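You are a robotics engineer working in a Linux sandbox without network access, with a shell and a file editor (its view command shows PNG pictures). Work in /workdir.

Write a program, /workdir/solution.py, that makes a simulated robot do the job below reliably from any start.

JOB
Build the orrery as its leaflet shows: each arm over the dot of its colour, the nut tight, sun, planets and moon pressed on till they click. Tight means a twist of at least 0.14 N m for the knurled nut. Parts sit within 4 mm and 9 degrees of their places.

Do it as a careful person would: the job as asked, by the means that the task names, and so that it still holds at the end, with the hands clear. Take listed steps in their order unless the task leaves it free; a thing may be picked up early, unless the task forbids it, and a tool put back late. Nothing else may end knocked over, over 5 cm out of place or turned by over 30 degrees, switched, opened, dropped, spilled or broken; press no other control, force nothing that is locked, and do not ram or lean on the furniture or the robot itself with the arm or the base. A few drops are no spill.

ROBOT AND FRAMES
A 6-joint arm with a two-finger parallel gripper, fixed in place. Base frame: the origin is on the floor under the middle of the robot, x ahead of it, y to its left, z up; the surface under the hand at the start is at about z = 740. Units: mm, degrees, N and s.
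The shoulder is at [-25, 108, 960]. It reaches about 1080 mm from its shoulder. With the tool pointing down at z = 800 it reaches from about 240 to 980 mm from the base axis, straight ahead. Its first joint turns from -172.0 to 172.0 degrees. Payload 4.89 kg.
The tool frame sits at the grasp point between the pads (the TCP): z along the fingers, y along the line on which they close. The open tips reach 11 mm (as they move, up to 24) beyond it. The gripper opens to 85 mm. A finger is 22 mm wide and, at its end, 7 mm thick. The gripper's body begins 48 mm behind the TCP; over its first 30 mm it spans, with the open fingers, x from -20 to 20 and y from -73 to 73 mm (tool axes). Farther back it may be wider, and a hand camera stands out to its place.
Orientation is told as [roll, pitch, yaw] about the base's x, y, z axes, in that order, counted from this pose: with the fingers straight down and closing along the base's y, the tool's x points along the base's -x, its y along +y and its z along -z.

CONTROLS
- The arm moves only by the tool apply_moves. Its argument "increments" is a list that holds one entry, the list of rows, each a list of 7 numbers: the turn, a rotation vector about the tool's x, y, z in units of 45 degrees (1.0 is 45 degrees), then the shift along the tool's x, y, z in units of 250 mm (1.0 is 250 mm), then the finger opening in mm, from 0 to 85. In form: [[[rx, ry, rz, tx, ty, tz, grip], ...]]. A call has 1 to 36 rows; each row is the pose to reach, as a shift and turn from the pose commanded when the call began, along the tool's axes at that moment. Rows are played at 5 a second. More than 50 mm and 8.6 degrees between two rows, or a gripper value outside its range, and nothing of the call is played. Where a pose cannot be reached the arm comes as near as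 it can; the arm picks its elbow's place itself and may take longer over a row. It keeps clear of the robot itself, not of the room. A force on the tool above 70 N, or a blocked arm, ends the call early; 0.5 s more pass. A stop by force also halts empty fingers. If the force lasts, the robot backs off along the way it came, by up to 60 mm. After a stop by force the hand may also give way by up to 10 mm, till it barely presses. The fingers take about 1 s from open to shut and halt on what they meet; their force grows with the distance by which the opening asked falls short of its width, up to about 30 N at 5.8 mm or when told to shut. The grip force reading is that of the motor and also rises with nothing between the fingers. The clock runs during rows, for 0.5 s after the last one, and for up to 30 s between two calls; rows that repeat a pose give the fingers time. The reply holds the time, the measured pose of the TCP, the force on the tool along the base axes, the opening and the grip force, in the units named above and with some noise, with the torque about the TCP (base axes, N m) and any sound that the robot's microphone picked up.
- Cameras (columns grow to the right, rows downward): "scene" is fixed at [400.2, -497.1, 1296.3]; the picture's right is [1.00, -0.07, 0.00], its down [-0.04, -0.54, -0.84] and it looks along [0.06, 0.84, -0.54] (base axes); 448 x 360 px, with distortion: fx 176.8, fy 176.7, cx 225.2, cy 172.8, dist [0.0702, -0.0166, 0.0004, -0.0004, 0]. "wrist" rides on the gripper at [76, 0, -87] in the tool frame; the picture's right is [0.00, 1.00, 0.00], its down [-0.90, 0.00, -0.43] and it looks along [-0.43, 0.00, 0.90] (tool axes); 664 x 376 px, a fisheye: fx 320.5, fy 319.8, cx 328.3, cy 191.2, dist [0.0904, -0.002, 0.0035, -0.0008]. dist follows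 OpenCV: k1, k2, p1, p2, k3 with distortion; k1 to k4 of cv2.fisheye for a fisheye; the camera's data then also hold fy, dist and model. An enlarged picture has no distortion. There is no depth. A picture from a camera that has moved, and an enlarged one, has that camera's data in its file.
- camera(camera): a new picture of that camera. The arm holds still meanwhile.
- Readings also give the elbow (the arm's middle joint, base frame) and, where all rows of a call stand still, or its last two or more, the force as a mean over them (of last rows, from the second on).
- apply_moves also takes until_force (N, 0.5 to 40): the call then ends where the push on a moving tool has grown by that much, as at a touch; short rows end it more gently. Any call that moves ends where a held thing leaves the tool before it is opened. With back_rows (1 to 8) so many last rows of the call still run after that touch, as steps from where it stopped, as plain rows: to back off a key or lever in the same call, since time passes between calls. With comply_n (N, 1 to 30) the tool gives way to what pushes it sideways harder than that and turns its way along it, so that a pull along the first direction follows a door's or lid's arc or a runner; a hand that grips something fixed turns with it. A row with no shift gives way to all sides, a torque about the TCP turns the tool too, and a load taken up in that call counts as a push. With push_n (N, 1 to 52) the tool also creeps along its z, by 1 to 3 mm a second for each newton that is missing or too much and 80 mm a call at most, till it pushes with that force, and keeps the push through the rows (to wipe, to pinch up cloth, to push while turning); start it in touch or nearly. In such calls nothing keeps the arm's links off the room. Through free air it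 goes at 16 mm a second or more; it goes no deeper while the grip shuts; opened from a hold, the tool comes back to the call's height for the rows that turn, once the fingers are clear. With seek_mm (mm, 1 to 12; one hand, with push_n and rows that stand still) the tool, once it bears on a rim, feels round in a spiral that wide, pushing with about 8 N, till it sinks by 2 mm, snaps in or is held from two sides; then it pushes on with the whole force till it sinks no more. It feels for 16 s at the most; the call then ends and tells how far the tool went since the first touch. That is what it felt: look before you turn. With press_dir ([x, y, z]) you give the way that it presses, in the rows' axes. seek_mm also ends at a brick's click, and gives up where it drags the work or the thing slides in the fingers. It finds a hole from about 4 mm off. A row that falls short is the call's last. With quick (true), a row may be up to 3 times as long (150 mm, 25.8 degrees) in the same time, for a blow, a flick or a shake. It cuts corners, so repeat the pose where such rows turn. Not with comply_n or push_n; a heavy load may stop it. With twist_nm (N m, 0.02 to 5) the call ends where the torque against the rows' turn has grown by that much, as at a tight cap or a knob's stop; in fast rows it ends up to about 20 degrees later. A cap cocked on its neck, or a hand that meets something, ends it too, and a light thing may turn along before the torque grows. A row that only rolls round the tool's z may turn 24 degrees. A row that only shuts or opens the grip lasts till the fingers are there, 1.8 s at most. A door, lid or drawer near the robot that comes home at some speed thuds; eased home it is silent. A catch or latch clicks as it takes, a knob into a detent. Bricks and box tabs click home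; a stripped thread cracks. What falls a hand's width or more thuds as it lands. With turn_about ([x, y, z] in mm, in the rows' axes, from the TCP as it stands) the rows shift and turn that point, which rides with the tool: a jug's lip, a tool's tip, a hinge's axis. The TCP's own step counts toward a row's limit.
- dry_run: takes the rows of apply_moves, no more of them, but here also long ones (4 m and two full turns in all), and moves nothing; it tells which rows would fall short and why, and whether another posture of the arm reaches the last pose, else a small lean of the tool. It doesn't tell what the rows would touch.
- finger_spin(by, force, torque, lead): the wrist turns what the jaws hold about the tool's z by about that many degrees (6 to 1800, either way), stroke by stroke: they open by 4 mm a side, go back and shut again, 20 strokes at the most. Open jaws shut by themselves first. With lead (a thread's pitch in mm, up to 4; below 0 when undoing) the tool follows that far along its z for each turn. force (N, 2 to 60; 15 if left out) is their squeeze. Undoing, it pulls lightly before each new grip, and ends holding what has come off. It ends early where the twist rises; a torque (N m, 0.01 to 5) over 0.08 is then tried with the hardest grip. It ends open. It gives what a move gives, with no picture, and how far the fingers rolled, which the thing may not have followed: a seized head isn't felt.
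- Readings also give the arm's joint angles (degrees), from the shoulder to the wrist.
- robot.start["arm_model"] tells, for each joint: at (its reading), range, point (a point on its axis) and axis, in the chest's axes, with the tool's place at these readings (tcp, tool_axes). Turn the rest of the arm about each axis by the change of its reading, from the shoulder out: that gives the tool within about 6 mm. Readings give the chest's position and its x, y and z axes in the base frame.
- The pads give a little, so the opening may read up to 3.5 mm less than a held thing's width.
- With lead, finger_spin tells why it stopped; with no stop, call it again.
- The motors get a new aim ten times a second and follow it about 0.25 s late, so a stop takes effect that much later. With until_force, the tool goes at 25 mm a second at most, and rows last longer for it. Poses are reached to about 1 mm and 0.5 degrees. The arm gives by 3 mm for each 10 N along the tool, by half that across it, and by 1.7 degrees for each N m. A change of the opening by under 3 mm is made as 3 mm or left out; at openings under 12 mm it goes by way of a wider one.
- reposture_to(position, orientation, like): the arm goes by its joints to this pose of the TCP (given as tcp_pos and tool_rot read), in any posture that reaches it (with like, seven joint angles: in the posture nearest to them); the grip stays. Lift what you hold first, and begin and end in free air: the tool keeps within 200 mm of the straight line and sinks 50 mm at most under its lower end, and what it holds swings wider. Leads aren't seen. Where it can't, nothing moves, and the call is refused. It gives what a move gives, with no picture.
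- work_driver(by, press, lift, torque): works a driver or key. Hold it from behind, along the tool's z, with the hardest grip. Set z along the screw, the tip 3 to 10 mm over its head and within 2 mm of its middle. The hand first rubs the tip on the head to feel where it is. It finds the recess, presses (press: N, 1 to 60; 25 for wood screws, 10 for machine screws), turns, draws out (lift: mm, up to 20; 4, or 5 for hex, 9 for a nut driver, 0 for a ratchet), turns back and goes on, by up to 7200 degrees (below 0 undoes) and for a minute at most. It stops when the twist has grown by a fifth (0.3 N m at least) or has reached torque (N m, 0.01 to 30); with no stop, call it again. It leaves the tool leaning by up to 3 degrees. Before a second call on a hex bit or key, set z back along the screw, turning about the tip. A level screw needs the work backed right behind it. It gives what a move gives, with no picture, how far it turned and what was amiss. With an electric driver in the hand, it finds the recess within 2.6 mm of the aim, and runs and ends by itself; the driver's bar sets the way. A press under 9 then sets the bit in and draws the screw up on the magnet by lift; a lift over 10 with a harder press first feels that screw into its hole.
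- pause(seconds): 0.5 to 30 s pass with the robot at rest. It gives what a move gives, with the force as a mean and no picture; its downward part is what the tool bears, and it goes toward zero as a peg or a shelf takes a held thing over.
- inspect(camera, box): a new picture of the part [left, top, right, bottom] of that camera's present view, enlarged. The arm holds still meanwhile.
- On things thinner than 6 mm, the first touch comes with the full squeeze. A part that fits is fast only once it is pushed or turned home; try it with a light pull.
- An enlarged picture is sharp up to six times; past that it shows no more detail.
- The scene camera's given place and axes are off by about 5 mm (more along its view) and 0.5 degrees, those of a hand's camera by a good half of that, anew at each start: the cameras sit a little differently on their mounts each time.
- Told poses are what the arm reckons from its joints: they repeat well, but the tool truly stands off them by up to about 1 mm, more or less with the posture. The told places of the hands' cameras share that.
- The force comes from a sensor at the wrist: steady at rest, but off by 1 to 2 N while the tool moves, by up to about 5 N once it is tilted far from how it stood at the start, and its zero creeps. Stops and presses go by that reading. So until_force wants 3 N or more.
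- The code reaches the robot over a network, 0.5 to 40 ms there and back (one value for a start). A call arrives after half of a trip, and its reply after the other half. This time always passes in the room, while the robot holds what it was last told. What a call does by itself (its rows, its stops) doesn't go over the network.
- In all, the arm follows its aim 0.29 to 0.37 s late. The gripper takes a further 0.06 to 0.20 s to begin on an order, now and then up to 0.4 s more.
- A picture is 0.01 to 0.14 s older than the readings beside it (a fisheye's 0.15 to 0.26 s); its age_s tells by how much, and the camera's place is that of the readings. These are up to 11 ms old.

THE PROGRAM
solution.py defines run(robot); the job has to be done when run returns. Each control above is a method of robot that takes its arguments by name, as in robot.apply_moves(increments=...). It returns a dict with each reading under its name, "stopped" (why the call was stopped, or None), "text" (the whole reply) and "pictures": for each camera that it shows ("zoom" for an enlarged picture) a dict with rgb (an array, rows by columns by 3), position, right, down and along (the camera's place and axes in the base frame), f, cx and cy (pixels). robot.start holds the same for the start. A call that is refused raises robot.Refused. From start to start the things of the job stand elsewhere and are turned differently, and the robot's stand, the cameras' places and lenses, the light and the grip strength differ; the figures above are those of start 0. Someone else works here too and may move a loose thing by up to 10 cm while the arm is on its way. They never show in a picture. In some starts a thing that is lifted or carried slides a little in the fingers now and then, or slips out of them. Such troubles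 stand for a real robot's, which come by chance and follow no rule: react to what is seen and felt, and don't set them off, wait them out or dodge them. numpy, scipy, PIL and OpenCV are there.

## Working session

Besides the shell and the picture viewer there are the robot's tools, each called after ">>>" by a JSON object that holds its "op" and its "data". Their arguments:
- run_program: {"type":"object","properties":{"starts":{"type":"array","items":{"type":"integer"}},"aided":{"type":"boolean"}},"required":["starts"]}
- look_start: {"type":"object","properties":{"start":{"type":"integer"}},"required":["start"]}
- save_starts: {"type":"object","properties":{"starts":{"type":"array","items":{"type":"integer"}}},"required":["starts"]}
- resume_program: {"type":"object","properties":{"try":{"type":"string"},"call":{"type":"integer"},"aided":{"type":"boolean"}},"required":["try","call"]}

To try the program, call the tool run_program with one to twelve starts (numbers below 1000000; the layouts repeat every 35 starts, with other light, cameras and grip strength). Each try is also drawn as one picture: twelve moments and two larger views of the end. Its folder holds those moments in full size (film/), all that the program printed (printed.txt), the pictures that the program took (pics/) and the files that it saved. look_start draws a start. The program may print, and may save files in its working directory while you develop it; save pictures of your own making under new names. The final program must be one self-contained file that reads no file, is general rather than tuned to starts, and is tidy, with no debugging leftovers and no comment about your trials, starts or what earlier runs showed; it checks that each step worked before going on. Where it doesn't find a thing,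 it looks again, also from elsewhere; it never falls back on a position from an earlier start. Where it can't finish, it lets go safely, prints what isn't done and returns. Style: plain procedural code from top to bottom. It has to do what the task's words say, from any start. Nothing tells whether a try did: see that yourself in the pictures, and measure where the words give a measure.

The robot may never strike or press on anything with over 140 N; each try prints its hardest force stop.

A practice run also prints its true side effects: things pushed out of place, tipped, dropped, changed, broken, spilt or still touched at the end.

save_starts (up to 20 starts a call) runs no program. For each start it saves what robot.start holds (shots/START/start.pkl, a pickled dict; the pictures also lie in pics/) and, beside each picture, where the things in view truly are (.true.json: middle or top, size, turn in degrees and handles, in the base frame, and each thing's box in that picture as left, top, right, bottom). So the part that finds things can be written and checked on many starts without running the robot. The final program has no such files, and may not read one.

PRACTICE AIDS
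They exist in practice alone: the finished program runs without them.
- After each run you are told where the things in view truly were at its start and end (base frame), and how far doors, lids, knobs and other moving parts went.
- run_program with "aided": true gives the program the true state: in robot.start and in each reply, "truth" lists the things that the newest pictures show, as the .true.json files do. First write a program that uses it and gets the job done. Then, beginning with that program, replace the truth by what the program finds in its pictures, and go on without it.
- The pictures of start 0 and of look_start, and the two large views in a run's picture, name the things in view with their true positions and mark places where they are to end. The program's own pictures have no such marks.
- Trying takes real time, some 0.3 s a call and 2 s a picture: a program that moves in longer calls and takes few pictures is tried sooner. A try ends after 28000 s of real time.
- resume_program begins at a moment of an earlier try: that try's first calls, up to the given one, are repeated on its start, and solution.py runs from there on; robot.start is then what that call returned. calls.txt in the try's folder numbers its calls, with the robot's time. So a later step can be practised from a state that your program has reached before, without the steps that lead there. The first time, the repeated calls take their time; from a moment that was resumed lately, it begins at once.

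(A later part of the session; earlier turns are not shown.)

```bash
cd /workdir && cat src/h_map.py src/i_move.py src/j_find.py
```

```text
# ---------------------------------------------------------------- what stands in the way
# Maps hold, for each cell of the table, the height of what stands there, or 0.

CELL, MAP_CELLS = 2.0, 720
LEVELS = np.array([0, 4, 9, 14, 20, 26, 33, 41, 50, 60, 72, 86, 100, 115, 130, 150, 180, 220, 260, 300.0])
BASE_SHAPE = np.vstack([drum(78, TABLE, DIAL), drum(20, DIAL, SEAT), drum(3, SEAT, THREAD_TOP)])


def cells(points):
    index = np.clip(((points[..., :2] - state.corner) / CELL + 0.5).astype(int), 0, MAP_CELLS - 1)
    return index[..., 1], index[..., 0]


def cells_behind(view, labels):
    """For each level and cell, the label of the pixel that lies in line with it."""
    pixels = project(view, level_grid(view.eye[:2] - 900, 900, CELL, TABLE)).astype(np.float32)
    flat = cv2.remap(labels.astype(np.uint8), pixels, None, cv2.INTER_NEAREST)
    covered = []
    for scale in (view.eye[2] - TABLE) / (view.eye[2] - TABLE - LEVELS):
        offset = ((state.corner - view.eye[:2]) * scale + 900) / CELL
        covered.append(cv2.warpAffine(flat, np.c_[np.eye(2) * scale, offset], (MAP_CELLS, MAP_CELLS),
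                                      flags=cv2.INTER_NEAREST | cv2.WARP_INVERSE_MAP))
    return np.array(covered)


def map_clutter(views):
    """Maps the bare table, and how high things may stand: as high as few views see past them to the table or a board."""
    state.corner = state.base[:2] - MAP_CELLS * CELL / 2
    empty, seen = 0, 0
    for view in views:
        tint, clear = tints(view), cv2.dilate(finger_mask(view), disc(6)) == 0
        table = (length(tint[..., :2]) < 0.085) & (tint[..., 2] > -0.75) & (tint[..., 2] < 0.42)
        board = (length((tint[..., :2] - [-0.06, -0.18]) / [0.2, 0.135]) < 1) & (tint[..., 2] > -0.8)
        table = cv2.morphologyEx(table.astype(np.uint8), cv2.MORPH_OPEN, disc(view.focal[0] / 90))
        board = cv2.morphologyEx(board.astype(np.uint8), cv2.MORPH_OPEN, disc(view.focal[0] / 45))
        behind = cells_behind(view, clear * (1 + np.where(table, 2, board)))
        empty = empty + (behind >= np.where(LEVELS < 14, 3, 2)[:, None, None]).astype(np.uint8)
        seen = seen + (behind > 0).astype(np.uint8)
    solid = empty < np.where(LEVELS < 14, 0.2, 0.4)[:, None, None] * seen
    heights = LEVELS[np.cumprod(solid[:-1], 0).sum(0)].astype(np.float32)
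    heights = np.minimum(heights, 150 + CELL * cv2.distanceTransform((heights > 50).astype(np.uint8), cv2.DIST_L2, 3))
    heights = np.maximum(heights, cv2.morphologyEx(heights * (heights > 50), cv2.MORPH_CLOSE, disc(5)))
    state.clutter = (TABLE + heights) * (heights > 0)
    state.table = empty[0] > 0.4 * seen[0]
    forget_clutter(BASE_SHAPE + at_height(state.base, 0))


def forget_clutter(points):
    """Takes a thing whose place is known off the map of the clutter."""
    under = np.zeros(state.clutter.shape, np.uint8)
    under[cells(points)] = 1
    under = cv2.dilate(under, disc(2)) > 0
    state.clutter[under], state.table[under] = 0, True


def height_map(without=None, built=()):
    """The clutter, the base and the parts, but for one; those in built are taken as mounted."""
    heights = state.clutter.copy()
    clouds = [BASE_SHAPE + at_height(state.base, 0)]
    for part in state.parts.values():
        if part is not without and (part.mounted or part.name in built):
            clouds.append(cloud(part, *mounted_pose(part)))
        elif part is not without and part is not state.held and part.at is not None:
            clouds.append(cloud(part, part.at, part.axes))
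    points = np.vstack(clouds)
    np.maximum.at(heights, cells(points), points[:, 2])
    return heights


def widened(heights, margin):
    grown = cv2.dilate(heights, disc(margin / CELL))
    return grown + 0.7 * margin * (grown > 0)


def link_heights(heights):
    """A map of how low the middle line of the arm's links may pass."""
    coarse = np.maximum(cv2.dilate(heights, np.ones((4, 4)))[2::4, 2::4], TABLE)
    low = np.max([cv2.dilate(coarse, disc(out / CELL / 4)) + up for out, up in ((24, 62), (40, 50), (48, 40), (56, 25), (64, 5))], 0)
    return low.repeat(4, 0).repeat(4, 1)


def obstacles(without=None, built=()):
    """Height maps for the links and, with ever wider margins, for the hand."""
    heights = height_map(without, built)
    return Record(links=link_heights(heights), touch=np.maximum(widened(heights, 1.5), TABLE + 0.9),
                  near=[widened(heights, margin) for margin in (4.0, 8.0, 16.0)])


def box_points(low, high, step):
    counts = (np.subtract(high, low) / step).astype(int) + 2
    points = np.stack(np.meshgrid(*map(np.linspace, low, high, counts)), -1).reshape(-1, 3)
    return points[np.any((points == low) | (points == high), 1)]


@lru_cache
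def hand_shape(*widths):
    """Points on the hand in its own axes, with the fingers at each of these openings."""
    half = [box_points(low, high, 4.0 if i < 2 else 7.0) for width in widths for i, (low, high) in enumerate(hand_boxes(width))]
    half += [box_points([-22, 0, -88], [22, 56 + max(widths) / 4, -48], 7.0),
             box_points([40, 0, -124], [103, 17, -80], 7.0), box_points([-61, 0, -124], [-38, 18, -80], 7.0)]
    half = np.vstack(half)
    return np.vstack([half, half * [1, -1, 1], drum(43, -200, -86)[::5]])


def link_depth(links, p, R):
    """How far the wrist and forearm dip into a map of link heights."""
    chain = posture(p, R).chain
    points = np.linspace(chain[:-1], chain[1:], 20)
    return (links[cells(points)] - points[..., 2]).max()


def crowding(maps, p, R, body, care=1.0):
    """How near the arm and the points of body (in the tool's axes) come to things; 10 or more is a touch."""
    points = p + body @ R.T
    where, cost = cells(points), (max(link_depth(maps.links, p, R), 0.0) / 3) ** 2
    for weight, heights in zip((10.0, 3.0 * care, care, 0.4 * care), [maps.touch] + maps.near):
        depth = np.clip(heights[where] - points[:, 2], 0, 40)
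        cost += weight * (min(depth.max() * 3, 1) + depth.sum() / 2000)
    return cost


def free_spots(part, room):
    """Places of bare table with room for a part, well within reach and clear of the finished orrery, the nearest first."""
    orrery = np.vstack([cloud(other, *mounted_pose(other)) for other in state.parts.values()])
    taken = np.zeros(state.clutter.shape, np.uint8)
    taken[cells(orrery)] = 1
    bare = state.table & (height_map(part) == 0) & (cv2.dilate(taken, disc(45 / CELL)) == 0)
    free = CELL * cv2.distanceTransform(bare.astype(np.uint8), cv2.DIST_L2, 5)[::6, ::6]
    grid = level_grid(state.corner, MAP_CELLS, CELL, TABLE)[::6, ::6]
    reach, aside = length((grid - state.arm.origin)[..., :2]), length(grid[..., :2] - state.base[:2])
    points = grid[(free > room) & (reach > 400) & (reach < 860) & (aside > 170) & (aside < 450)]
    spots = []
    while len(points) and len(spots) < 30:
        spots.append(points[(length(points[:, :2] - part.at[:2]) + length(points[:, :2] - state.base[:2])).argmin()])
        points = points[length(points - spots[-1]) > 40]
    return spots


# ---------------------------------------------------------------- moving about
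# A hold is the pose of a held part in the tool's axes.

def held_pose():
    return state.p + state.R @ state.hold[0], state.R @ state.hold[1]


def pose_for(hold, at, axes):
    """The tool's pose that gives a part, held so, this pose."""
    R = axes @ hold[1].T
    return at - R @ hold[0], R


def within_reach(p, R):
    """Whether the tool can come down to a pose from above."""
    return reachable(p, R, 10) and reachable(at_height(p, max(p[2] + 50, TABLE + 170)), R, 6)


def cruising_heights():
    """A map of how low the hand may pass. It leaves room for things that have been moved since they were seen."""
    spread = 270 if any(part.mounted for part in state.parts.values() if part.kind == "arm") else 130
    floor = np.full(state.clutter.shape, TABLE + 105, np.float32)
    row, column = cells(state.base)
    cv2.circle(floor, (int(column), int(row)), int(spread / CELL), float(THREAD_TOP + 12), -1)
    return np.maximum(widened(height_map(), 22), floor)


def way_over(heights, body, p0, R0, p1, R1):
    """Poses that take body over a map from one pose to another, or to straight above it."""
    poses, links = straight_way(p0, R0, at_height(p1, p0[2]), R1, 32), link_heights(height_map()) + 15
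    z = np.array([p[2] + (heights[cells(points)] - points[:, 2]).max() for p, R in poses for points in [p + body @ R.T]])
    for _ in range(2):
        z += [np.clip(link_depth(links, at_height(p, height), R), 0, 40) for (p, R), height in zip(poses, z)]
    z[0], z[-1] = max(z[0], p0[2]), max(z[-1], p1[2])
    z = np.minimum(np.maximum.accumulate(z), np.maximum.accumulate(z[::-1])[::-1])
    rows = np.arange(len(z))
    z = (z - 30 * np.abs(rows - rows[:, None])).max(1)
    way = straight_way(p0, R0, at_height(p0, z[0]), R0, 25)[1:] if z[0] > p0[2] + 0.5 else []
    way += [(at_height(p, height), R) for (p, R), height in zip(poses[1:], z[1:])]
    return way


def fly(p, R):
    """Takes the hand over all that is in the way to a pose, or to straight above it."""
    heights, body = cruising_heights(), hand_shape(round(state.width), round(state.width if state.held else state.grip))
    if state.held:
        body = np.vstack([body, cloud(state.held, *state.hold)])
    way = way_over(heights, body, *state.aim, p, R)
    if not all(reachable(*pose, 1) for pose in way):
        pan = pan_of((p + state.p) / 2)
        way = way_over(heights, body, *state.aim, at_height(state.arm.origin + heading(pan) * 620, 960), tool_frame(pan))
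        way += way_over(heights, body, *way[-1], p, R)
        if not all(reachable(*pose, 1) for pose in way):
            raise Trouble("the arm cannot get there")
    if not follow(way):
        raise Trouble("the arm was stopped on its way")


def approach(p, R):
    """Flies to above a pose and comes down to it, stopping at a touch."""
    fly(p, R)
    if length(state.p - p) > 1.6:
        move(p, R, step=10, until_force=5)
    if length(state.p - p) > 2.5:
        raise Trouble("the hand met something on its way down")


def go_to_see(point, distance, yaw, lean, raised):
    """Takes the camera to the view of a point that is nearest to the one asked and within reach."""
    for aside in (0, 25, -25, 50, -50, 90, -90):
        for slant in (lean, 0, -12, -24, 12, 24):
            pose = viewing_pose(point, distance, yaw + aside, slant, raised)
            if reachable(*pose, 15):
                return approach(*pose)
    raise Trouble("the camera cannot get there")


# ---------------------------------------------------------------- finding things

SURVEY_HEIGHT = TABLE + 380.0


def survey_pose(pan, outer=False):
    radius, spin, lean = (800, 150, 22) if outer else (420, 0, 5)
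    R = tool_frame(pan + spin, lean)
    return at_height(state.arm.origin + heading(pan) * radius, SURVEY_HEIGHT + 90) - R @ state.lens.eye, R


def rise_to_survey():
    """Takes the hand up, drawing it in first where it is far out."""
    if not reachable(at_height(state.p, SURVEY_HEIGHT), state.R):
        pan = pan_of(state.p)
        fly(at_height(state.arm.origin + heading(pan) * 600, 960), tool_frame(pan))
    move(at_height(state.p, max(state.p[2], SURVEY_HEIGHT)))


def calibrate(place):
    """Looks at the dial from several sides for its place and the camera's mount. Tells whether the views agree."""
    point, views, places = at_height(place, DIAL), [], []
    for yaw, lean, distance, raised in ((0, -5, 400, 0), (-110, 0, 290, 0), (0, -5, 290, 0), (110, 0, 290, 0), (60, 0, 300, 20)):
        pose = viewing_pose(point, distance, pan_of(point) + yaw, lean, raised)
        if reachable(*pose) and move(*pose):
            views.append(close_view(point, 80))
            place, quality = fit_dial(views[-1], np.r_[place[:3], 0.0], 12)
            places.append(place)
            if quality < 0.5:
                return False
    place, mount, error = fit_mount(views, places)
    print('calibrate', place, mount, error) #dbg
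    if error < 0.35:
        state.base, state.mount, state.dots = place, mount, read_dots(views, place)
    return error < 0.35


def find_base():
    rise_to_survey()
    first = pan_of(state.p)
    for offset in (0, 0, 30, 60, 20, -20, -50, -80, -40, 0):
        move(*survey_pose(np.clip(first + offset, -120, 120)))
        view = wide_view()
        place = spot_dial(view, on_level(view, view.centre, DIAL), 480)
        if place is not None:
            pixels = project(view, np.vstack([circle(at_height(place, TABLE), r)[:, :3] for r in (110, 140, 170, 200)]))
            state.wood = np.median(sample(log_colours(view), pixels)[shown(view, pixels)], 0)
            if calibrate(place):
                return
            rise_to_survey()
    raise Trouble("the orrery's base is not to be seen")


def check_base(view):
    """Takes the base's place from a close view of its dial; if it is not there, looks for it round about."""
    place, quality = fit_dial(view, state.base, 3)
    note('dial', [view], lambda v: dial_outline(place), quality, place - state.base) #dbg
    if quality > 0.4:
        state.base = place
        return
    middle = at_height(state.base, DIAL)
    for yaw, distance in ((0, 400), (70, 400), (-70, 450)):
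        go_to_see(middle, distance, pan_of(middle) + yaw, 10, 8)
        place = spot_dial(close_view(middle, 190), middle, 140)
        if place is not None:
            point = at_height(place, DIAL)
            go_to_see(point, 320, pan_of(point), 0, 15)
            view = close_view(point, 75)
            place, quality = fit_dial(view, place, 4)
            if quality > 0.4:
                place[2] += turn_of_dial(view, place)
                state.base = place
                forget_clutter(BASE_SHAPE + at_height(place, 0))
                raise Trouble("the base has been moved")
    raise Trouble("the base is not where it was")


def turn_of_dial(view, place):
    """The multiple of 60 degrees to add to a dial's yaw for its dots to have their colours."""
    costs = dot_costs([view], place)
    return 60.0 * np.argmin([sum(costs[(k + round(state.dots[colour] / 60)) % 6][i] for i, colour in enumerate(ARMS))
                             for k in range(6)])


def likely_places(part):
    """Where the survey may show a part, the likeliest first. Places amid tall things count less."""
    low = state.table | ((state.clutter > 0) & (state.clutter < TABLE + 20))
    low = cv2.dilate(low.astype(np.uint8), disc((part.width / 2 + 9) / CELL))
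    found = sightings(state.survey, part, state.base, 580)
    for sighting in found:
        sighting.score *= 1.0 if low[cells(sighting.at)] else 0.3
    return sorted((one for one in found if one.score > 0.15), key=lambda sighting: -sighting.score)


def survey():
    """Pictures the whole table from above, maps it and notes roughly where the loose parts are."""
    rise_to_survey()
    pan, wide, state.survey = pan_of(at_height(state.base, DIAL)) + wrapped(6.0 * state.surveys, 17), [], []
    state.surveys += 1
    for outer, offsets in ((False, (44, 22, 0, -22, -44)), (True, (-30, -15, 0, 15, 30))):
        for offset in offsets:
            move(*survey_pose(pan + offset, outer))
            wide.append(wide_view())
            state.survey.append(as_view(state.robot.inspect(camera="wrist", box=[158, 0, 498, 340])["pictures"]["zoom"]))
    map_clutter(wide + state.survey)
    loose = [part for part in state.parts.values() if not part.mounted]
    for part in loose:
        part.at = None
    for part in loose:
        for sighting in likely_places(part)[:1]:
            if sighting.score > 0.35:
                part.at, part.axes = sighting.at, turn(UP, sighting.yaw)
        print('survey', part.name, part.at) #dbg
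    for part in state.parts.values():
        if part.mounted or (part.at is not None and part.kind != "sphere"):
            forget_clutter(cloud(part, part.at, part.axes))
    move(*survey_pose(pan))


def look_at(point, radius, without=None):
    """Enlarged pictures of a place from two sides that nothing hides it from."""
    maps, options, views = obstacles(without), [], []
    for yaw in pan_of(point) + np.arange(-135, 136, 22.5):
        for lean in (0, 10, -12, -24):
            for farther in (0, 70):
                p, R = viewing_pose(point, 250 + 0.7 * radius + farther, yaw, lean)
                if within_reach(p, R):
                    sight = unit(camera_at(p, R).eye - point)
                    ray = point + sight * np.arange(16, 200, 4.0)[:, None]
                    hidden = (maps.near[0][cells(ray)] > ray[:, 2]).sum()
                    cost = 3 * crowding(maps, p, R, hand_shape(round(state.grip))) + min(hidden, 6) + 0.03 * abs(lean) + farther / 100
                    options.append(Record(pose=(p, R), sight=sight, cost=cost, roll=posture(p, R).joints[5]))
    while options and len(views) < 2:
        roll = posture(*state.aim).joints[5]
        best = min(options, key=lambda option: option.cost + abs(option.roll - roll) / 300)
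        approach(*best.pose)
        views.append(close_view(point, radius))
        for option in options:
            option.cost += 0.3 * max(0.0, 34 - angle_between(option.sight, best.sight))
    return views


def close_fits(views, part, middle, radius):
    """Poses of a part that close views bear out."""
    for sighting in sightings(views, part, middle, radius)[:2]:
        fit = fit_sphere(views, part, sighting.at) if part.kind == "sphere" else fit_ring(views, part, sighting.at, sighting.yaw)
        note(part.name, views, lambda v: part_outline(part, fit[0], fit[1], v.eye), fit[2], fit[0], angle_between(fit[1][:, 2], UP)) #dbg
        if fit[2] > 0.58:
            yield fit[:2]
    for at, axes, quality in fit_fallen(views, part, middle, radius)[:1]:
        note('fallen ' + part.name, views, lambda v: ring_outline(part, at, axes, v.eye), quality, at, tilt_of(axes)) #dbg
        if quality > 0.5:
            yield (at, axes) if is_lying(part, axes) else fit_ring(views, part, at, bearing(axes[:, 0]))[:2]


def look_for(part, at, axes):
    """Looks closely for a part near this pose, and notes its pose if it is there."""
    out = part.reach / 2 if part.kind == "arm" else 0.0
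    middle, radius = at + axes[:, 0] * out, 50 + 0.8 * out
    views = look_at(at_height(middle, max(middle[2], TABLE) + 6), radius, part)
    for part.at, part.axes in close_fits(views, part, middle, radius) if views else []:
        forget_clutter(cloud(part, part.at, part.axes))
        return True
    note(part.name + ' not there', views, None, at) #dbg
    return False


def follow_up(part, found, views, middle, radius):
    """Looks closely at sightings of a part, then where the views may show it fallen. Tells whether it is found."""
    return (any(look_for(part, one.at, turn(UP, one.yaw)) for one in found)
            or any(look_for(part, at, axes) for at, axes, _ in fit_fallen(views, part, middle, radius)[:3]))


def locate(part):
    """Finds a loose part: where it was last seen, round about there, or anywhere on the table."""
    if part.at is not None:
        last = part.at
        if look_for(part, last, part.axes):
            return
        part.at, last = None, at_height(last, TABLE + 10)
        radius = 170 + 0.5 * getattr(part, "reach", 0)
        views = look_at(last, radius)
        if views and follow_up(part, sightings(views, part, last, radius)[:2], views, last, radius):
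            return
    if not part.fell and follow_up(part, likely_places(part)[:2], [], state.base, 580):
        return
    survey()
    part.at, part.fell = None, True
    if not follow_up(part, likely_places(part)[:4], state.survey, state.base, 580):
        raise Trouble(f"the {part.name} is not to be seen")


def see_held():
    """Measures from a picture how the held part sits in the fingers."""
    part = state.held
    at, axes = held_pose()
    view = close_view(at + axes[:, 2] * (part.height if part.kind != "sphere" else -3), 33)
    aside = unit(np.cross(at - view.eye, state.R[:, 1]))
    starts = [(at + aside * shift, turn(state.R[:, 1], angle) @ axes)
              for shift in np.arange(-10, 10.1, 1.0) for angle in (0, -10, 10, -20, 20, -30, 30)]
    scores = edge_score(view, np.array([part_outline(part, *start, view.eye) for start in starts]), 5.0)
    fits = [fit_part([view], part, *start, [2, 0.5, 2, 3, 5, 4], frame=state.R) for start in ((at, axes), starts[scores.argmax()])]
    fits.append(fit_part([view], part, at, axes, [1, 0.3, 0.2, 0.4, 0.4, 0.8], frame=state.R))
    merits = [quality - 0.03 * max(length(place - at) - 2, 0) - 0.01 * max(angle_between(turned[:, 2], axes[:, 2]) - 3, 0)
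              for place, turned, quality in fits]
    print('held fits', np.array(merits) * 100) #dbg
    at, axes, quality = fits[np.argmax(np.add(merits, [0.04, 0, 0]))]
    note('held', [view], lambda v: part_outline(part, at, axes, v.eye), quality, state.R.T @ (at - held_pose()[0]), Rotation.from_matrix(state.R.T @ axes @ state.hold[1].T).as_rotvec(degrees=True)) #dbg
    if quality < (0.33 if part.kind == "sphere" else 0.45):
        raise Trouble(f"the {part.name} does not sit in the fingers as it should")
    state.hold = state.R.T @ (at - state.p), state.R.T @ axes
```

```bash
cd /workdir && cat src/k_grip.py src/y_begin.py main.py devlog.py
```

```text
# ---------------------------------------------------------------- taking and setting down
# A grasp has the tool's pose, the width between the pads, the least it may come to, the opening beforehand, and a cost.

def ring_grasp(part, at, yaw, lean):
    """An arm is taken by the hub with one finger over its bar, the gear and the nut by the rim."""
    R, slope = tool_frame(yaw, lean), np.radians(abs(lean))
    offset = 7.0 if (part.kind == "gear" and lean) or (part.kind == "arm" and abs(lean) > 30) else 0.0
    tips = 5.2 + 2.5 * np.tan(slope) + offset / 12 if part.kind == "arm" else 2.0 + (11 - offset) * np.sin(slope)
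    p = at_height(at, rest_level(at[2]) + tips) + R[:, 0] * np.sign(lean) * offset - R[:, 2] * tip_reach(part.width)
    return Record(p=p, R=R, width=part.width, least=part.width, cost=abs(lean) / 40)


def ball_grasp(part, at, axes, yaw, lean, inset=11.0):
    """The pads on the ball, at most inset from their lower long edge, with the fingers just clear of the ground."""
    R, cos, sin = tool_frame(yaw, lean), np.cos(np.radians(lean)), abs(np.sin(np.radians(lean)))
    room = at[2] - rest_level(cloud(part, at, axes)[:, 2].min()) - 1.3
    inset = min(inset, room / (cos + sin)) if lean else inset
    deep = min((room - inset * sin) / cos, 0.8 * part.radius, 8.0)
    p = at + R[:, 2] * (deep - tip_reach(part.width)) + R[:, 0] * np.copysign(11 - inset, lean)
    return Record(p=p, R=R, width=part.width, least=part.width, cost=abs(lean) / 40 + max(0.0, 4 - min(deep, inset)))


def loose_grasp(part, at, axes, yaw, lean, inset):
    """A grasp round a lying sphere and whatever of its sleeve comes between the pads. It may turn as they shut."""
    grasp = ball_grasp(part, at, axes, yaw, lean, inset)
    x, y, _ = ((cloud(part, at, axes) - grasp.p) @ grasp.R).T
    low, high = min(y[np.abs(x) < 12].min(), -part.radius), max(y[np.abs(x) < 12].max(), part.radius)
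    grasp.p = grasp.p + grasp.R @ [0, (low + high) / 2, tip_reach(grasp.width) - tip_reach(min(high - low, grasp.width))]
    grasp.width, grasp.least = high - low, 2 * part.radius
    grasp.cost += min(abs(wrapped(yaw - bearing(axes[:, 2]), 180)) / 15, 3.5) + 0.5 * (inset != 11)
    return grasp


def tilt_of(axes):
    return angle_between(axes[:, 2], UP)


def is_lying(part, axes):
    return tilt_of(axes) > (20 if part.kind == "sphere" else 7)


def tilted(part, axes, R, tilt):
    """The axes of a part in a tool with orientation R, turned the least way to this tilt. An arm's bar comes level."""
    if part.kind == "arm":
        axes = swing(axes[:, 0], at_height(axes[:, 0], 0)) @ axes
    hinge = np.cross(axes[:, 2], UP) if tilt_of(axes) < 160 else -R[:, 1]
    return turn(hinge, tilt_of(axes) - tilt) @ axes


def rest_level(z):
    """The height of what a thing rests on, given its lowest point as measured."""
    return TABLE if z < TABLE + 2.5 else z


def firm_grasps(part, at, axes):
    """The grasps that are good for mounting an upright part."""
    if part.kind == "arm":
        return [ring_grasp(part, at, bearing(axes[:, 0]) + side, lean) for side in (90, -90) for lean in (0, 12, -12, 24, -24)]
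    if part.kind == "sphere":
        return [ball_grasp(part, at, axes, yaw, lean) for yaw in range(0, 360, 15) for lean in (0, 18, -18, -32, -42)]
    return [ring_grasp(part, at, yaw, lean) for yaw in range(0, 360, 15) for lean in (0, 18, -18, -32)]


def all_grasps(part, at, axes):
    """The grasps that are good for moving a part to another place. Those askew of an arm's bar reach farther out."""
    grasps = []
    if part.kind != "sphere" and is_lying(part, axes):
        return grasps
    if part.kind == "arm":
        for askew in (-28, -20, -12, -5, 5, 12, 20, 28):
            for side, lean in ((90, 35), (90, -35), (-90, 35), (-90, -35)):
                grasps.append(ring_grasp(part, at, bearing(axes[:, 0]) + side + askew, lean))
                grasps[-1].cost += 4 + abs(askew) / 2
    if part.kind != "sphere" or not 20 < tilt_of(axes) < 160:
        return grasps + firm_grasps(part, at, axes)
    return [loose_grasp(part, at, axes, bearing(axes[:, 2]) + off, lean, inset) for off in range(0, 360, 15)
            for lean, inset in ((0, 11), (0, 5), (0, 17), (15, 11), (-15, 11), (30, 11), (-30, 11), (45, 11), (-42, 11))]


def leaning_grasps(part, at, axes):
    """Grasps of a lying sphere from which the hand can turn it upright, or on its side if it is upside down."""
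    grasps, tilt = [], 75.0 if tilt_of(axes) > 120 else 0.0
    for yaw in range(0, 360, 30) if tilt_of(axes) > 168 else [bearing(axes[:, 2])]:
        for final in (38, 30, 45):
            lean = tilt_of(axes) - tilt - final
            grasps.append(ball_grasp(part, at, axes, yaw, lean))
            grasps[-1].cost += abs(final - 38) / 20 - abs(lean) / 40
            grasps[-1].tilt = tilt
    return grasps


def handles(part, at, axes):
    """Where a ring can be pinched: the line or spot between the pads, the width there and the way of closing."""
    drums = [(0, 0, 6 if part.kind == "gear" else 12, part.width)]
    if part.kind == "arm":
        collar = ARMS[part.colour][1] - PIN_LENGTH
        drums += [(x, collar - 3, collar, 12.0) for x in part.posts]
    for x, low, high, width in drums:
        core = at + np.linspace([x, 0, low], [x, 0, high], 7) @ axes.T
        yield from ((core, width, closing) for closing in heading(np.arange(0, 360, 15)) @ axes.T)
        if high - low > 10:
            yield from ((core[[3]], high - low, closing) for closing in (axes[:, 2], -axes[:, 2]))


def righting_grasps(part, at, axes):
    """Grasps of a fallen ring, each with the least tilt at which the hand can leave it on the table.

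    From a small tilt it falls flat by itself; else it is laid on its side for the next grasp.
    """
    points, grasps = cloud(part, at, axes), []
    tilts = (0, 12, 24, 95) if part.kind == "arm" else (0, 15, 30, 45, 90)
    for core, width, closing in handles(part, at, axes):
        boxes = np.array(hand_boxes(width + 1.5) + hand_boxes(width + 12))
        for lean in (0, 15, -15, 30, -30, 45, -45) if abs(closing[2]) < 0.45 else ():
            ahead = turn(closing, lean) @ unit(closing * closing[2] - UP)
            R = np.c_[np.cross(closing, ahead), closing, ahead]
            ups = [(tilt, UP @ tilted(part, axes, R, tilt) @ axes.T) for tilt in tilts]
            ups = [(tilt, up) for tilt, up in ups if -ahead @ up > 0.67 and abs(closing @ up) < 0.4]
            for aside, deep in [(aside, deep) for aside in (0, 4, -4, 7.5, -7.5, 11, -11) for deep in (8, 5.5, 3.3, 1)] if ups else ():
                p = core.mean(0) + R @ [aside, 0, deep - tip_reach(width)]
                x, _, z = ((core - p) @ R).T
                cover = np.mean((np.abs(x) < 8.8) & (z < tip_reach(width) - 2.2))
                tips = p + np.array([[a, b * (width / 2 + 9), tip_reach(width)] for a in (11, -11) for b in (1, -1)]) @ R.T
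                clear = [tilt for tilt, up in ups if (tips @ up).min() > (points @ up).min() + 1]
                if cover > 0.4 and clear and tips[:, 2].min() > TABLE + 1:
                    local = (points - p) @ R
                    local[:, 1] = np.abs(local[:, 1])
                    if not np.all((local[:, None] > boxes[:, 0] - [0.5, 0, 0]) & (local[:, None] < boxes[:, 1] + 0.5), -1).any():
                        cost = clear[0] / 10 + abs(lean) / 40 + 2 * (1 - cover) + abs(aside) / 12 + abs(deep - 8) / 8 + 3 * abs(closing[2])
                        grasps.append(Record(p=p, R=R, width=width, least=width, tilt=clear[0], cost=cost))
    return grasps


def best_grasp(part, grasps, maps, more_cost=None):
    """The grasp that is freest of other things, or None if none is within reach."""
    rated = []
    for grasp in grasps:
        if within_reach(grasp.p, grasp.R):
            grasp.cost += 5 * sum(length(p - grasp.p) < 15 and angle_between(R[:, 0], grasp.R[:, 0]) < 25 for p, R in part.failed)
            costs = {spare: crowding(maps, grasp.p, grasp.R, hand_shape(round(grasp.width), round(grasp.width + spare))) + fee
                     for spare, fee in ((11, 0.0), (6, 1.2))}
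            spare = min(costs, key=costs.get)
            grasp.opening, grasp.cost = max(grasp.width + spare, 15), grasp.cost + costs[spare]
            rated.append(grasp)
    best = None
    for grasp in sorted(rated, key=lambda one: one.cost):
        if best is None or grasp.cost < best.cost:
            grasp.cost += more_cost(grasp) if more_cost else 0.0
            best = grasp if best is None or grasp.cost < best.cost else best
    return best if best and best.cost < np.inf else None


def take(part, grasp):
    print('take', part.name, 'cost %.1f lean %.0f' % (grasp.cost, angle_between(grasp.R[:, 2], -UP)), grasp.opening, grasp.p) #dbg
    part.failed.append((grasp.p, grasp.R))
    state.grip = grasp.opening
    approach(grasp.p, grasp.R)
    set_grip(0)
    print('width', state.width, grasp.width) #dbg
    if not grasp.least - 4.5 < state.width < grasp.width + 3.0:
        set_grip(grasp.opening)
        raise Trouble(f"the fingers did not close on the {part.name}")
    part.failed.pop()
    state.held, state.hold = part, (state.R.T @ (part.at - state.p), state.R.T @ part.axes)
    move(state.p + UP * 20, step=7)


def let_go():
    part = state.held
    part.at, part.axes = held_pose()
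    state.held = None
    set_grip(state.width + 12)


def on_table(part, spot, axes):
    """Where a part with these axes is when it rests on a spot of the table."""
    return at_height(spot, TABLE - cloud(part, np.zeros(3), axes)[:, 2].min())


def plan_setting_down(part, tilt, next_cost):
    """A free spot and a turn in which to set the held part down, so that it is easy to take next."""
    maps, axes, best = obstacles(part), tilted(part, held_pose()[1], state.R, tilt), Record(cost=np.inf)
    body = np.vstack([hand_shape(round(state.width), round(state.width + 12)), cloud(part, *state.hold)[::3]])
    roll = posture(*state.aim).joints[5]
    for i, spot in enumerate(free_spots(part, 42 if part.kind == "sphere" else 55)):
        for yaw in range(0, 360, 20):
            turned = turn(UP, yaw) @ axes
            at = on_table(part, spot, turned)
            p, R = pose_for(state.hold, at, turned)
            if within_reach(p, R):
                cost = 0.06 * i + abs(posture(p, R).joints[5] - roll) / 500 + crowding(maps, p + UP * 2, R, body)
                if cost < best.cost:
                    cost += next_cost(at, turned)
                    best = Record(cost=cost, at=at, axes=turned) if cost < best.cost else best
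        if best.cost < 0.06 * i + 0.8:
            break
    if best.cost == np.inf:
        raise Trouble(f"there is no room to set the {part.name} down")
    print('set down', part.name, 'cost %.1f' % best.cost, best.at) #dbg
    return best


def set_down(tilt, next_cost=lambda at, axes: 0.0):
    """Sets the held part on a free spot of the table, with this tilt, and lets go of it."""
    part = state.held
    plan = plan_setting_down(part, tilt, next_cost)
    approach(*pose_for(state.hold, plan.at + UP * 22, plan.axes))
    if part.kind == "sphere" and not tilt:
        see_held()
    axes = held_pose()[1]
    p, R = pose_for(state.hold, plan.at, swing(axes[:, 2], plan.axes[:, 2]) @ axes)
    if not reachable(p, R) or crowding(obstacles(part), p + UP * 2, R, hand_shape(round(state.width)), 0) > 3:
        p, R = pose_for(state.hold, on_table(part, plan.at, axes), axes)
    move(p + UP * 14, R)
    if move(p - UP * 8, R, step=2, until_force=3):
        state.table[cells(plan.at)] = False
        raise Trouble("the table was not felt under the part")
    print('touch', state.p - p) #dbg
    if state.p[2] > p[2] + (10 if tilt else 6):
        raise Trouble("something stands where the part was to be set down")
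    let_go()


# ---------------------------------------------------------------- the job

def begin(robot):
    state.robot, state.mount, state.held, state.heard = robot, np.zeros(6), None, ""
    take_readings(robot.start)
    state.grip = min(85.0, state.width)
    state.arm, state.lens = read_arm_model(robot.start), read_camera(robot.start)
    state.parts, state.surveys, state.random = make_parts(), 0, np.random.default_rng(0)


def free_hand():
    """After a mishap: sets down what is held, and opens the fingers."""
    for _ in range(2):
        try:
            if state.held:
                set_down(tilt_of(state.held.axes) if is_lying(state.held, state.held.axes) else 0.0)
        except Trouble as trouble:
            print(f"Setting down: {trouble}.")
    if state.held:
        let_go()
    if state.grip < 20:
        move(state.p + UP * 15)
        set_grip(25)


def attempt(step, part, tries):
    """Does a step with a part, again if it goes wrong. Tells whether it is done."""
    for _ in range(tries):
        try:
            step(part)
            return True
        except (Trouble, state.robot.Refused) as trouble:
            print(f"{part.name.capitalize()}: {trouble}.")
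            free_hand()
    return False


def build():
    find_base()
    survey()
    checkpoint() #dbg
    spheres = [part for part in state.parts.values() if part.kind == "sphere"]
    rings = [part for part in state.parts.values() if part.kind != "sphere"]
    awkward = [part for part in reversed(spheres) if not attempt(lambda one: make_ready(one, 10), part, 1)]
    for part in awkward:
        attempt(make_ready, part, 3)
    for part in rings[1:]:
        attempt(make_room, part, 3)
    for part in rings:
        if not attempt(mount_nut if part.kind == "nut" else mount_ring, part, 5):
            return
    checkpoint() #dbg
    for part in spheres:
        attempt(mount_sphere, part, 5)


def run(robot):
    robot = Spy(robot) #dbg
    begin(robot)
    try:
        build()
    except (Trouble, robot.Refused) as trouble:
        print(f"Stopped: {trouble}.")
    rise_to_survey()
    missing = [name for name, part in state.parts.items() if not part.mounted]
    print("Not mounted: " + ", ".join(missing) + "." if missing else "The orrery is built.")
import time, builtins, pickle
np.set_printoptions(precision=1,suppress=True,linewidth=200)
LOGF=open('log.txt','w')
def print(*a):
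    n=getattr(getattr(state,'robot',None),'n',0)
    s=' '.join(('%.2f'%x if isinstance(x,float) else str(x)) for x in a)
    LOGF.write(f'{n} {s}\n'); LOGF.flush()
    if s[:1].isupper() or s[:2]=='!!': builtins.print(n,s)
class Spy:
    def __init__(s,r): s.r=r; s.n=0; s.start=r.start; s.Refused=r.Refused
    def __getattr__(s,k):
        f=getattr(s.r,k)
        def g(**a):
            x=f(**a); s.n+=1
            if k in ('inspect','camera'):
                with open('poses.pkl','ab') as fh: pickle.dump((s.n,state.p,state.R,state.width,getattr(state,'hold',None),getattr(state.held,'name',None),getattr(state,'base',None)),fh)
            if isinstance(x,dict):
                if x.get('stopped') and 'as much as was asked' not in x['stopped'] and 'torque asked' not in x['stopped']: print('!!' if 'seek_mm' not in a else 'stop',x['stopped'][:150],x['tcp_pos'],x['grip_width'])
                if x.get('heard'): print('heard' if x['heard']=='snap' else '!! heard',x['heard'])
                if 'out of reach' in x.get('text',''): print('!! out of reach',x['tcp_pos'])
            return x
        return g
def note(tag,views,outline,*a):
    print('see',tag,*a)
    ims=[]
    for v in views:
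        im=v.rgb.copy()
        if outline:
            o=outline(v)
            for u in project(v,o[o[:,6]>0,:3]):
                if np.all(np.abs(u)<5000): cv2.circle(im,(int(u[0]*16),int(u[1]*16)),28,(0,255,255),-1,cv2.LINE_AA,4)
        ims.append(cv2.resize(im,(500,500),interpolation=cv2.INTER_AREA))
    if ims: cv2.imwrite(f"n{state.robot.n:04d}_{tag.replace(' ','_')}.jpg",np.hstack(ims)[:,:,::-1])
def checkpoint():
    import pickle
    pickle.dump({k:v for k,v in vars(state).items() if k not in ('robot','survey','reply')},open(f'ck{state.robot.n}.pkl','wb'))
```

```bash
cd /workdir && cat src/l_mount.py; cat m_drop.py
```

```text
# ---------------------------------------------------------------- getting a part ready

def before(part):
    """The names of the parts that are mounted before this one."""
    names = list(state.parts)
    return names[:names.index(part.name)]


def plan_mounting(part, hold, maps):
    """The axes in which a part, held so, is best mounted, with the cost of that."""
    at, axes = mounted_pose(part)
    at = at + UP * GEAR_DROP * (part.kind == "gear")
    body, best = hand_shape(round(part.width), round(part.width + 10)), Record(cost=np.inf)
    for yaw in range(0, 360, {"arm": 360, "gear": 60}.get(part.kind, 20)):
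        p, R = pose_for(hold, at, turn(UP, yaw) @ axes)
        roll = posture(p, R).joints[5]
        if reachable(p, R, 15) and reachable(at_height(p, TABLE + 215), R, 6) and (part.kind == "arm" or abs(roll) < 120):
            cost = crowding(maps, p, R, body, 0.15) + abs(roll) / 1000
            best = Record(cost=cost, axes=turn(UP, yaw) @ axes) if cost < best.cost else best
    return best


def mounting_grasp(part, at, axes, maps):
    """The best grasp in which a part can be both taken and mounted."""
    grasps = [grasp for grasp in firm_grasps(part, at, axes) if part.kind != "nut" or grasp.R[2, 2] < -0.999]
    return best_grasp(part, grasps, maps, lambda grasp: plan_mounting(part, (grasp.R.T @ (at - grasp.p), grasp.R.T @ axes), maps).cost)


def next_grasp(part, at, axes, maps):
    """The grasp that brings a part on: to stand it up if it lies, else to mount it."""
    if is_lying(part, axes):
        return best_grasp(part, (leaning_grasps if part.kind == "sphere" else righting_grasps)(part, at, axes), maps[0])
    return mounting_grasp(part, at, axes, maps[1])


def cost_of(grasp):
    return grasp.cost if grasp else 1000.0


def make_ready(part, dearest=np.inf):
    """Stands a part up and moves it into the clear as needed. Gives the grasp in which to mount it."""
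    for moves in range(6):
        locate(part)
        maps = obstacles(part), obstacles(part, before(part))
        grasp, lying = next_grasp(part, part.at, part.axes, maps), is_lying(part, part.axes)
        easy = best_grasp(part, all_grasps(part, part.at, part.axes), maps[0]) if cost_of(grasp) > 4.5 else None
        print('ready?', part.name, 'lying' * bool(lying), '%.1f %.1f' % (cost_of(grasp), cost_of(easy))) #dbg
        if min(cost_of(grasp), cost_of(easy)) > dearest:
            raise Trouble("it is hemmed in, so others go first")
        if cost_of(easy) + 2.5 < cost_of(grasp) and moves < 3:
            take(part, easy)
            set_down(tilt_of(part.axes) if lying else 0.0,
                     lambda at, axes: 0.0 if part.kind == "sphere" and not lying else cost_of(next_grasp(part, at, axes, maps)))
        elif grasp is None:
            break
        elif lying:
            take(part, grasp)
            set_down(grasp.tilt, lambda at, axes: cost_of(next_grasp(part, at, axes, maps)) if grasp.tilt > 60 else 0.0)
        else:
            return grasp
    raise Trouble(f"there is no way to take the {part.name} for mounting")


def make_room(part):
    """Moves a ring away now if the parts mounted before it will leave no room to take it."""
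    if part.at is None or cost_of(mounting_grasp(part, part.at, part.axes, obstacles(part, before(part)))) > 4.5:
        make_ready(part)


# ---------------------------------------------------------------- mounting

GEAR_DROP, THREAD_PITCH, THREAD_START = 40.0, 1.0, TABLE + 129


def mounted_axes(part):
    """The axes in which the held part is to go on the orrery."""
    plan = plan_mounting(part, state.hold, obstacles(part))
    print('mount plan', part.name, plan.cost) #dbg
    if plan.cost > 30:
        raise Trouble(f"there is no room to mount the {part.name} as it is held")
    return plan.axes


def line_up_ring(part):
    """Brings the held ring over the column. Gives the tool's pose for any height of the ring's underside."""
    axes = mounted_axes(part)
    R = pose_for(state.hold, part.at, axes)[1]
    lean = np.degrees(np.arcsin(R[2, 0]))
    dial = at_height(state.base, DIAL)
    go_to_see(dial, 315, bearing(R[:, 1]) - 90, lean, 18)
    yaw = state.base[2]
    check_base(close_view(dial, 72))
    axes = turn(UP, state.base[2] - yaw) @ axes
    approach(*pose_for(state.hold, at_height(state.base, THREAD_TOP + 14), axes))
    see_held()
    view = close_view(dial, 72)
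    place, quality = fit_dial(view, state.base, 1)
    note('dial again', [view], lambda v: dial_outline(place), quality, place - state.base) #dbg
    if quality < 0.3:
        raise Trouble("the base is no longer under the hand")
    return lambda z: pose_for(state.hold, at_height(state.base, z), axes)


def sink(push, enough, rows=6):
    """Pushes the held part down till it is lower than enough or sinks no more. Gives its height."""
    for _ in range(12):
        start = held_pose()[0][2]
        stand(rows, push_n=push, comply_n=2, press_dir=-UP)
        print('sink', push, held_pose()[0][2] - enough, state.force) #dbg
        if not enough < held_pose()[0][2] < start - 0.6:
            break
    return held_pose()[0][2]


def mount_ring(part):
    """Slides the gear or an arm down the hexagonal column."""
    take(part, make_ready(part))
    pose_at = line_up_ring(part)
    move(*pose_at(THREAD_TOP + 8))
    if not move(*pose_at(HEX_TOP + 3), step=5, until_force=6):
        raise Trouble(f"the {part.name} did not go over the thread")
    goal = part.seat + GEAR_DROP * (part.kind == "gear")
    p, R = pose_at(HEX_TOP + 2)
    for shift in 1.2 * heading(np.array([0, 180, 90, 270, 0])):
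        if sink(7, HEX_TOP - 6, 5) < HEX_TOP - 3:
            break
        move(p + shift, R, step=3)
    else:
        raise Trouble(f"the {part.name} did not go on the column")
    if part.kind == "gear":
        move(at_height(state.p, state.p[2] + goal - held_pose()[0][2]), step=4, comply_n=2)
    elif sink(8, goal + 1, int(np.clip((held_pose()[0][2] - goal) / 3 + 6, 6, 34))) > goal + 1.5:
        sink(15, goal + 1)
    if held_pose()[0][2] > goal + 4:
        raise Trouble(f"the {part.name} stuck on the column")
    if held_pose()[0][2] < goal - 5:
        raise Trouble(f"the {part.name} found no seat")
    let_go()
    part.mounted, (part.at, part.axes) = True, mounted_pose(part)


def mount_nut(part):
    """Sets the nut on the thread and turns it till it is tight."""
    take(part, make_ready(part))
    pose_at = line_up_ring(part)
    move(*pose_at(THREAD_TOP + 4))
    if sink(5, THREAD_START + 1, 12) > THREAD_TOP - 4:
        stand(10, push_n=8, seek_mm=3)
        print('nut seek', held_pose()[0][2], state.reply['text'][-200:]) #dbg
        if sink(5, THREAD_START + 1, 12) > THREAD_TOP - 4:
            raise Trouble("the nut did not go on the thread")
    let_go()
    p, R = pose_at(THREAD_START)
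    for turns in range(2, 18, 2):
        move(*pose_at(max(THREAD_START + 2 - turns, part.seat + 2)))
        spin(720, torque=0.22)
        print('spin', held_pose()[0][2], state.reply['stopped']) #dbg
        if state.reply["stopped"]:
            break
    tight = "torque" in (state.reply["stopped"] or "")
    top, quality = measure_pin(state.parts["sun"], R)
    if not tight or (turns < 6 and (quality < 0.5 or top[2] > THREAD_TOP + 1.5)):
        take_nut_off(part, p, R)
        raise Trouble("the nut did not come tight on the arms")
    part.mounted, (part.at, part.axes) = True, mounted_pose(part)


def spin(degrees, **options):
    take_readings(state.robot.finger_spin(by=degrees, force=20, lead=np.sign(degrees) * THREAD_PITCH, **options))
    state.grip = state.width


def take_nut_off(part, p, R):
    """Unscrews the nut, with the hand about this pose, till it is held."""
    approach(p, R)
    for _ in range(6):
        spin(-720)
        print('undo', held_pose()[0][2], state.reply['stopped'], state.width) #dbg
        if abs(state.width - part.width + 1) < 3:
            state.held, state.grip = part, 0.0
            move(state.p + UP * 25, step=5)
            return
        set_grip(part.width + 10)
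        move(p, R)


def pin_outline(part, top, eye):
    if part.name == "sun":
        return placed(top_outline(state.parts["nut"]), top - UP * (THREAD_TOP - state.parts["nut"].seat), np.eye(3))
    collar = circle(top - UP * PIN_LENGTH, 6.0)
    return np.vstack([collar, rod_sides(top - UP * 1.5, top - UP * 6, 2.0, eye, 6), circle(top, 1.35, count=12)])


def measure_pin(part, R):
    """The top of a sphere's pin, seen from either side of this orientation of the tool, and how well it is seen."""
    top, views = pin_place(part), []
    for side in (45, -45):
        go_to_see(top, 190, bearing(R[:, 1]) - 90 + side, min(np.degrees(np.arcsin(R[2, 0])), 0), 6)
        views.append(close_view(top - UP * 6, 28))
    top, quality = fit_anywhere(views, lambda x, view: pin_outline(part, x, view.eye), top, np.arange(-6, 7.0), 8)
    note('pin', views, lambda v: pin_outline(part, top, v.eye), quality, top - pin_place(part)) #dbg
    return top, quality


def find_pin(part, R):
    top, quality = measure_pin(part, R)
    if quality < 0.5:
        dial = at_height(state.base, DIAL)
        go_to_see(dial, 340, pan_of(dial), 0, 15)
        check_base(close_view(dial, 72))
        raise Trouble(f"the pin for the {part.name} is not where it should be")
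    return top


def work_onto_pin(part, top):
    """Slides the held sphere down its pin, rocking it so that it cannot stay cocked."""
    def depth():
        return top[2] - (held_pose()[0][2] - part.stem)

    sink(5, top[2] + part.stem - 3)
    print('on pin', held_pose()[0] - UP * part.stem - top, state.force, state.heard) #dbg
    if depth() < 1.5:
        stand(10, push_n=8, seek_mm=2, press_dir=-UP)
        print('seek', held_pose()[0] - UP * part.stem - top, state.reply['text'][-200:]) #dbg
    if depth() < 1.5 or depth() > PIN_LENGTH + 9:
        raise Trouble(f"the {part.name} did not go on its pin")
    if "snap" not in state.heard:
        p, R = state.aim
        pivot = held_pose()[0] - UP * (part.stem - 3)
        rocks = [turn(heading(720 * share), 3.0 * np.sin(np.pi * share)) @ turn(UP, 10 * np.sin(2 * np.pi * share))
                 for share in np.linspace(0, 1, 25)[1:]]
        play([(pivot + rock @ (p - pivot), rock @ R) for rock in rocks], push_n=6, press_dir=-UP)
        print('rocked', held_pose()[0] - UP * part.stem - top, state.force, state.heard) #dbg


def press_home(part):
    """Presses on the ball with the shut fingertips till it clicks."""
    R = state.R if state.R[2, 2] < -0.99 else swing(state.R[:, 2], -UP) @ state.R
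    p = part.at + UP * part.radius - R[:, 2] * tip_reach(0)
    move(at_height(state.p, p[2] + 16))
    move(p + UP * 16, R)
    set_grip(0)
    move(p - UP * 6, R, step=3, until_force=4)
    for push in (14, 20, 26, 33, 41, 50):
        stand(6, push_n=push, comply_n=2, press_dir=-UP)
        print('press', push, state.p - p, state.force, state.heard, angle_between(state.R[:, 2], R[:, 2]), state.width) #dbg
        if "snap" in state.heard:
            break
    move(at_height(state.p, p[2] + 20), step=8)


def mount_sphere(part):
    """Puts a sphere on its pin and presses it on till it clicks."""
    take(part, make_ready(part))
    R = pose_for(state.hold, part.at, mounted_axes(part))[1]
    top = find_pin(part, R)
    approach(*pose_for(state.hold, top + UP * (part.stem + 15), R @ state.hold[1]))
    see_held()
    axes = swing(held_pose()[1][:, 2], UP) @ held_pose()[1]
    move(*pose_for(state.hold, top + UP * (part.stem + 3), axes))
    state.heard = ""
    work_onto_pin(part, top)
    let_go()
    if "snap" not in state.heard:
        press_home(part)
    if "snap" not in state.heard:
        raise Trouble(f"the {part.name} did not click")
    part.mounted, (part.at, part.axes) = True, mounted_pose(part)


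def run(robot):
    robot = Spy(robot)
    begin(robot)
    find_base(); survey(); checkpoint()
    rng = np.random.default_rng(int(abs(state.base[0] * 10)))
    rings = [p for p in state.parts.values() if p.kind != "sphere"]
    k = int(rng.integers(0, 4))
    for part in rings[:k]:
        if not attempt(mount_ring, part, 2): break
    def drop(part):
        locate(part)
        take(part, best_grasp(part, firm_grasps(part, part.at, part.axes), obstacles(part)))
        dial = at_height(state.base, DIAL)
        R = pose_for(state.hold, part.at, mounted_axes(part))[1]
        p1, R1 = viewing_pose(dial, 315, bearing(R[:, 1]) - 90, 0, 18)
        if not reachable(p1, R1): p1, R1 = at_height(dial, 950), R
        body = np.vstack([hand_shape(26), cloud(part, *state.hold)])
        way = way_over(cruising_heights(), body, *state.aim, p1, R1)
        n = int(rng.integers(3, len(way) + 1))
        if n > 30: follow(way[:n - 10]); way = way[n - 10:]; n = 10
        p0, R0 = state.aim
        rows = [[*Rotation.from_matrix(R0.T @ R).as_rotvec(degrees=True) / 45, *R0.T @ (p - p0) / 250, 0 if i < n - 2 else 45] for i, (p, R) in enumerate(way[:n] + way[n - 1:n] * 4)]
        state.held = None; state.grip = 45
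        take_readings(robot.apply_moves(increments=[np.array(rows).tolist()]))
        at = at_height(state.p, TABLE + 10); part.at = None
        robot.pause(seconds=2)
        name = {'gear': 'gear wheel', 'nut': 'knurled nut'}.get(part.name, part.name)
        views = look_at(at, 200)
        r = robot.camera(camera="wrist")
        things = lambda r: r['truth']['things'] if isinstance(r['truth'], dict) else r['truth']
        t = [t for t in things(r) if t['name'] == name] or [t for t in things(robot.camera(camera="scene")) if t['name'] == name]
        print('drop', part.name, state.p, at - at_height(state.base, 0), t)
        note('drop wide ' + part.name, views, None)
        if t and t[0]:
            views = look_at(np.array(t[0].get('centre', t[0].get('middle'))), 40 + getattr(part, 'reach', 0) / 2)
            note('drop close ' + part.name, views, None)
            lo, hi = np.array(t[0].get('centre', t[0].get('middle'))), t[0]
            state.clutter[cells(lo + drum(20 + getattr(part, 'reach', 0) / 2, 0, 1))] = 800
    for part in rings[k:]:
        if not part.mounted: attempt(drop, part, 1)
    checkpoint()
    rise_to_survey()
```

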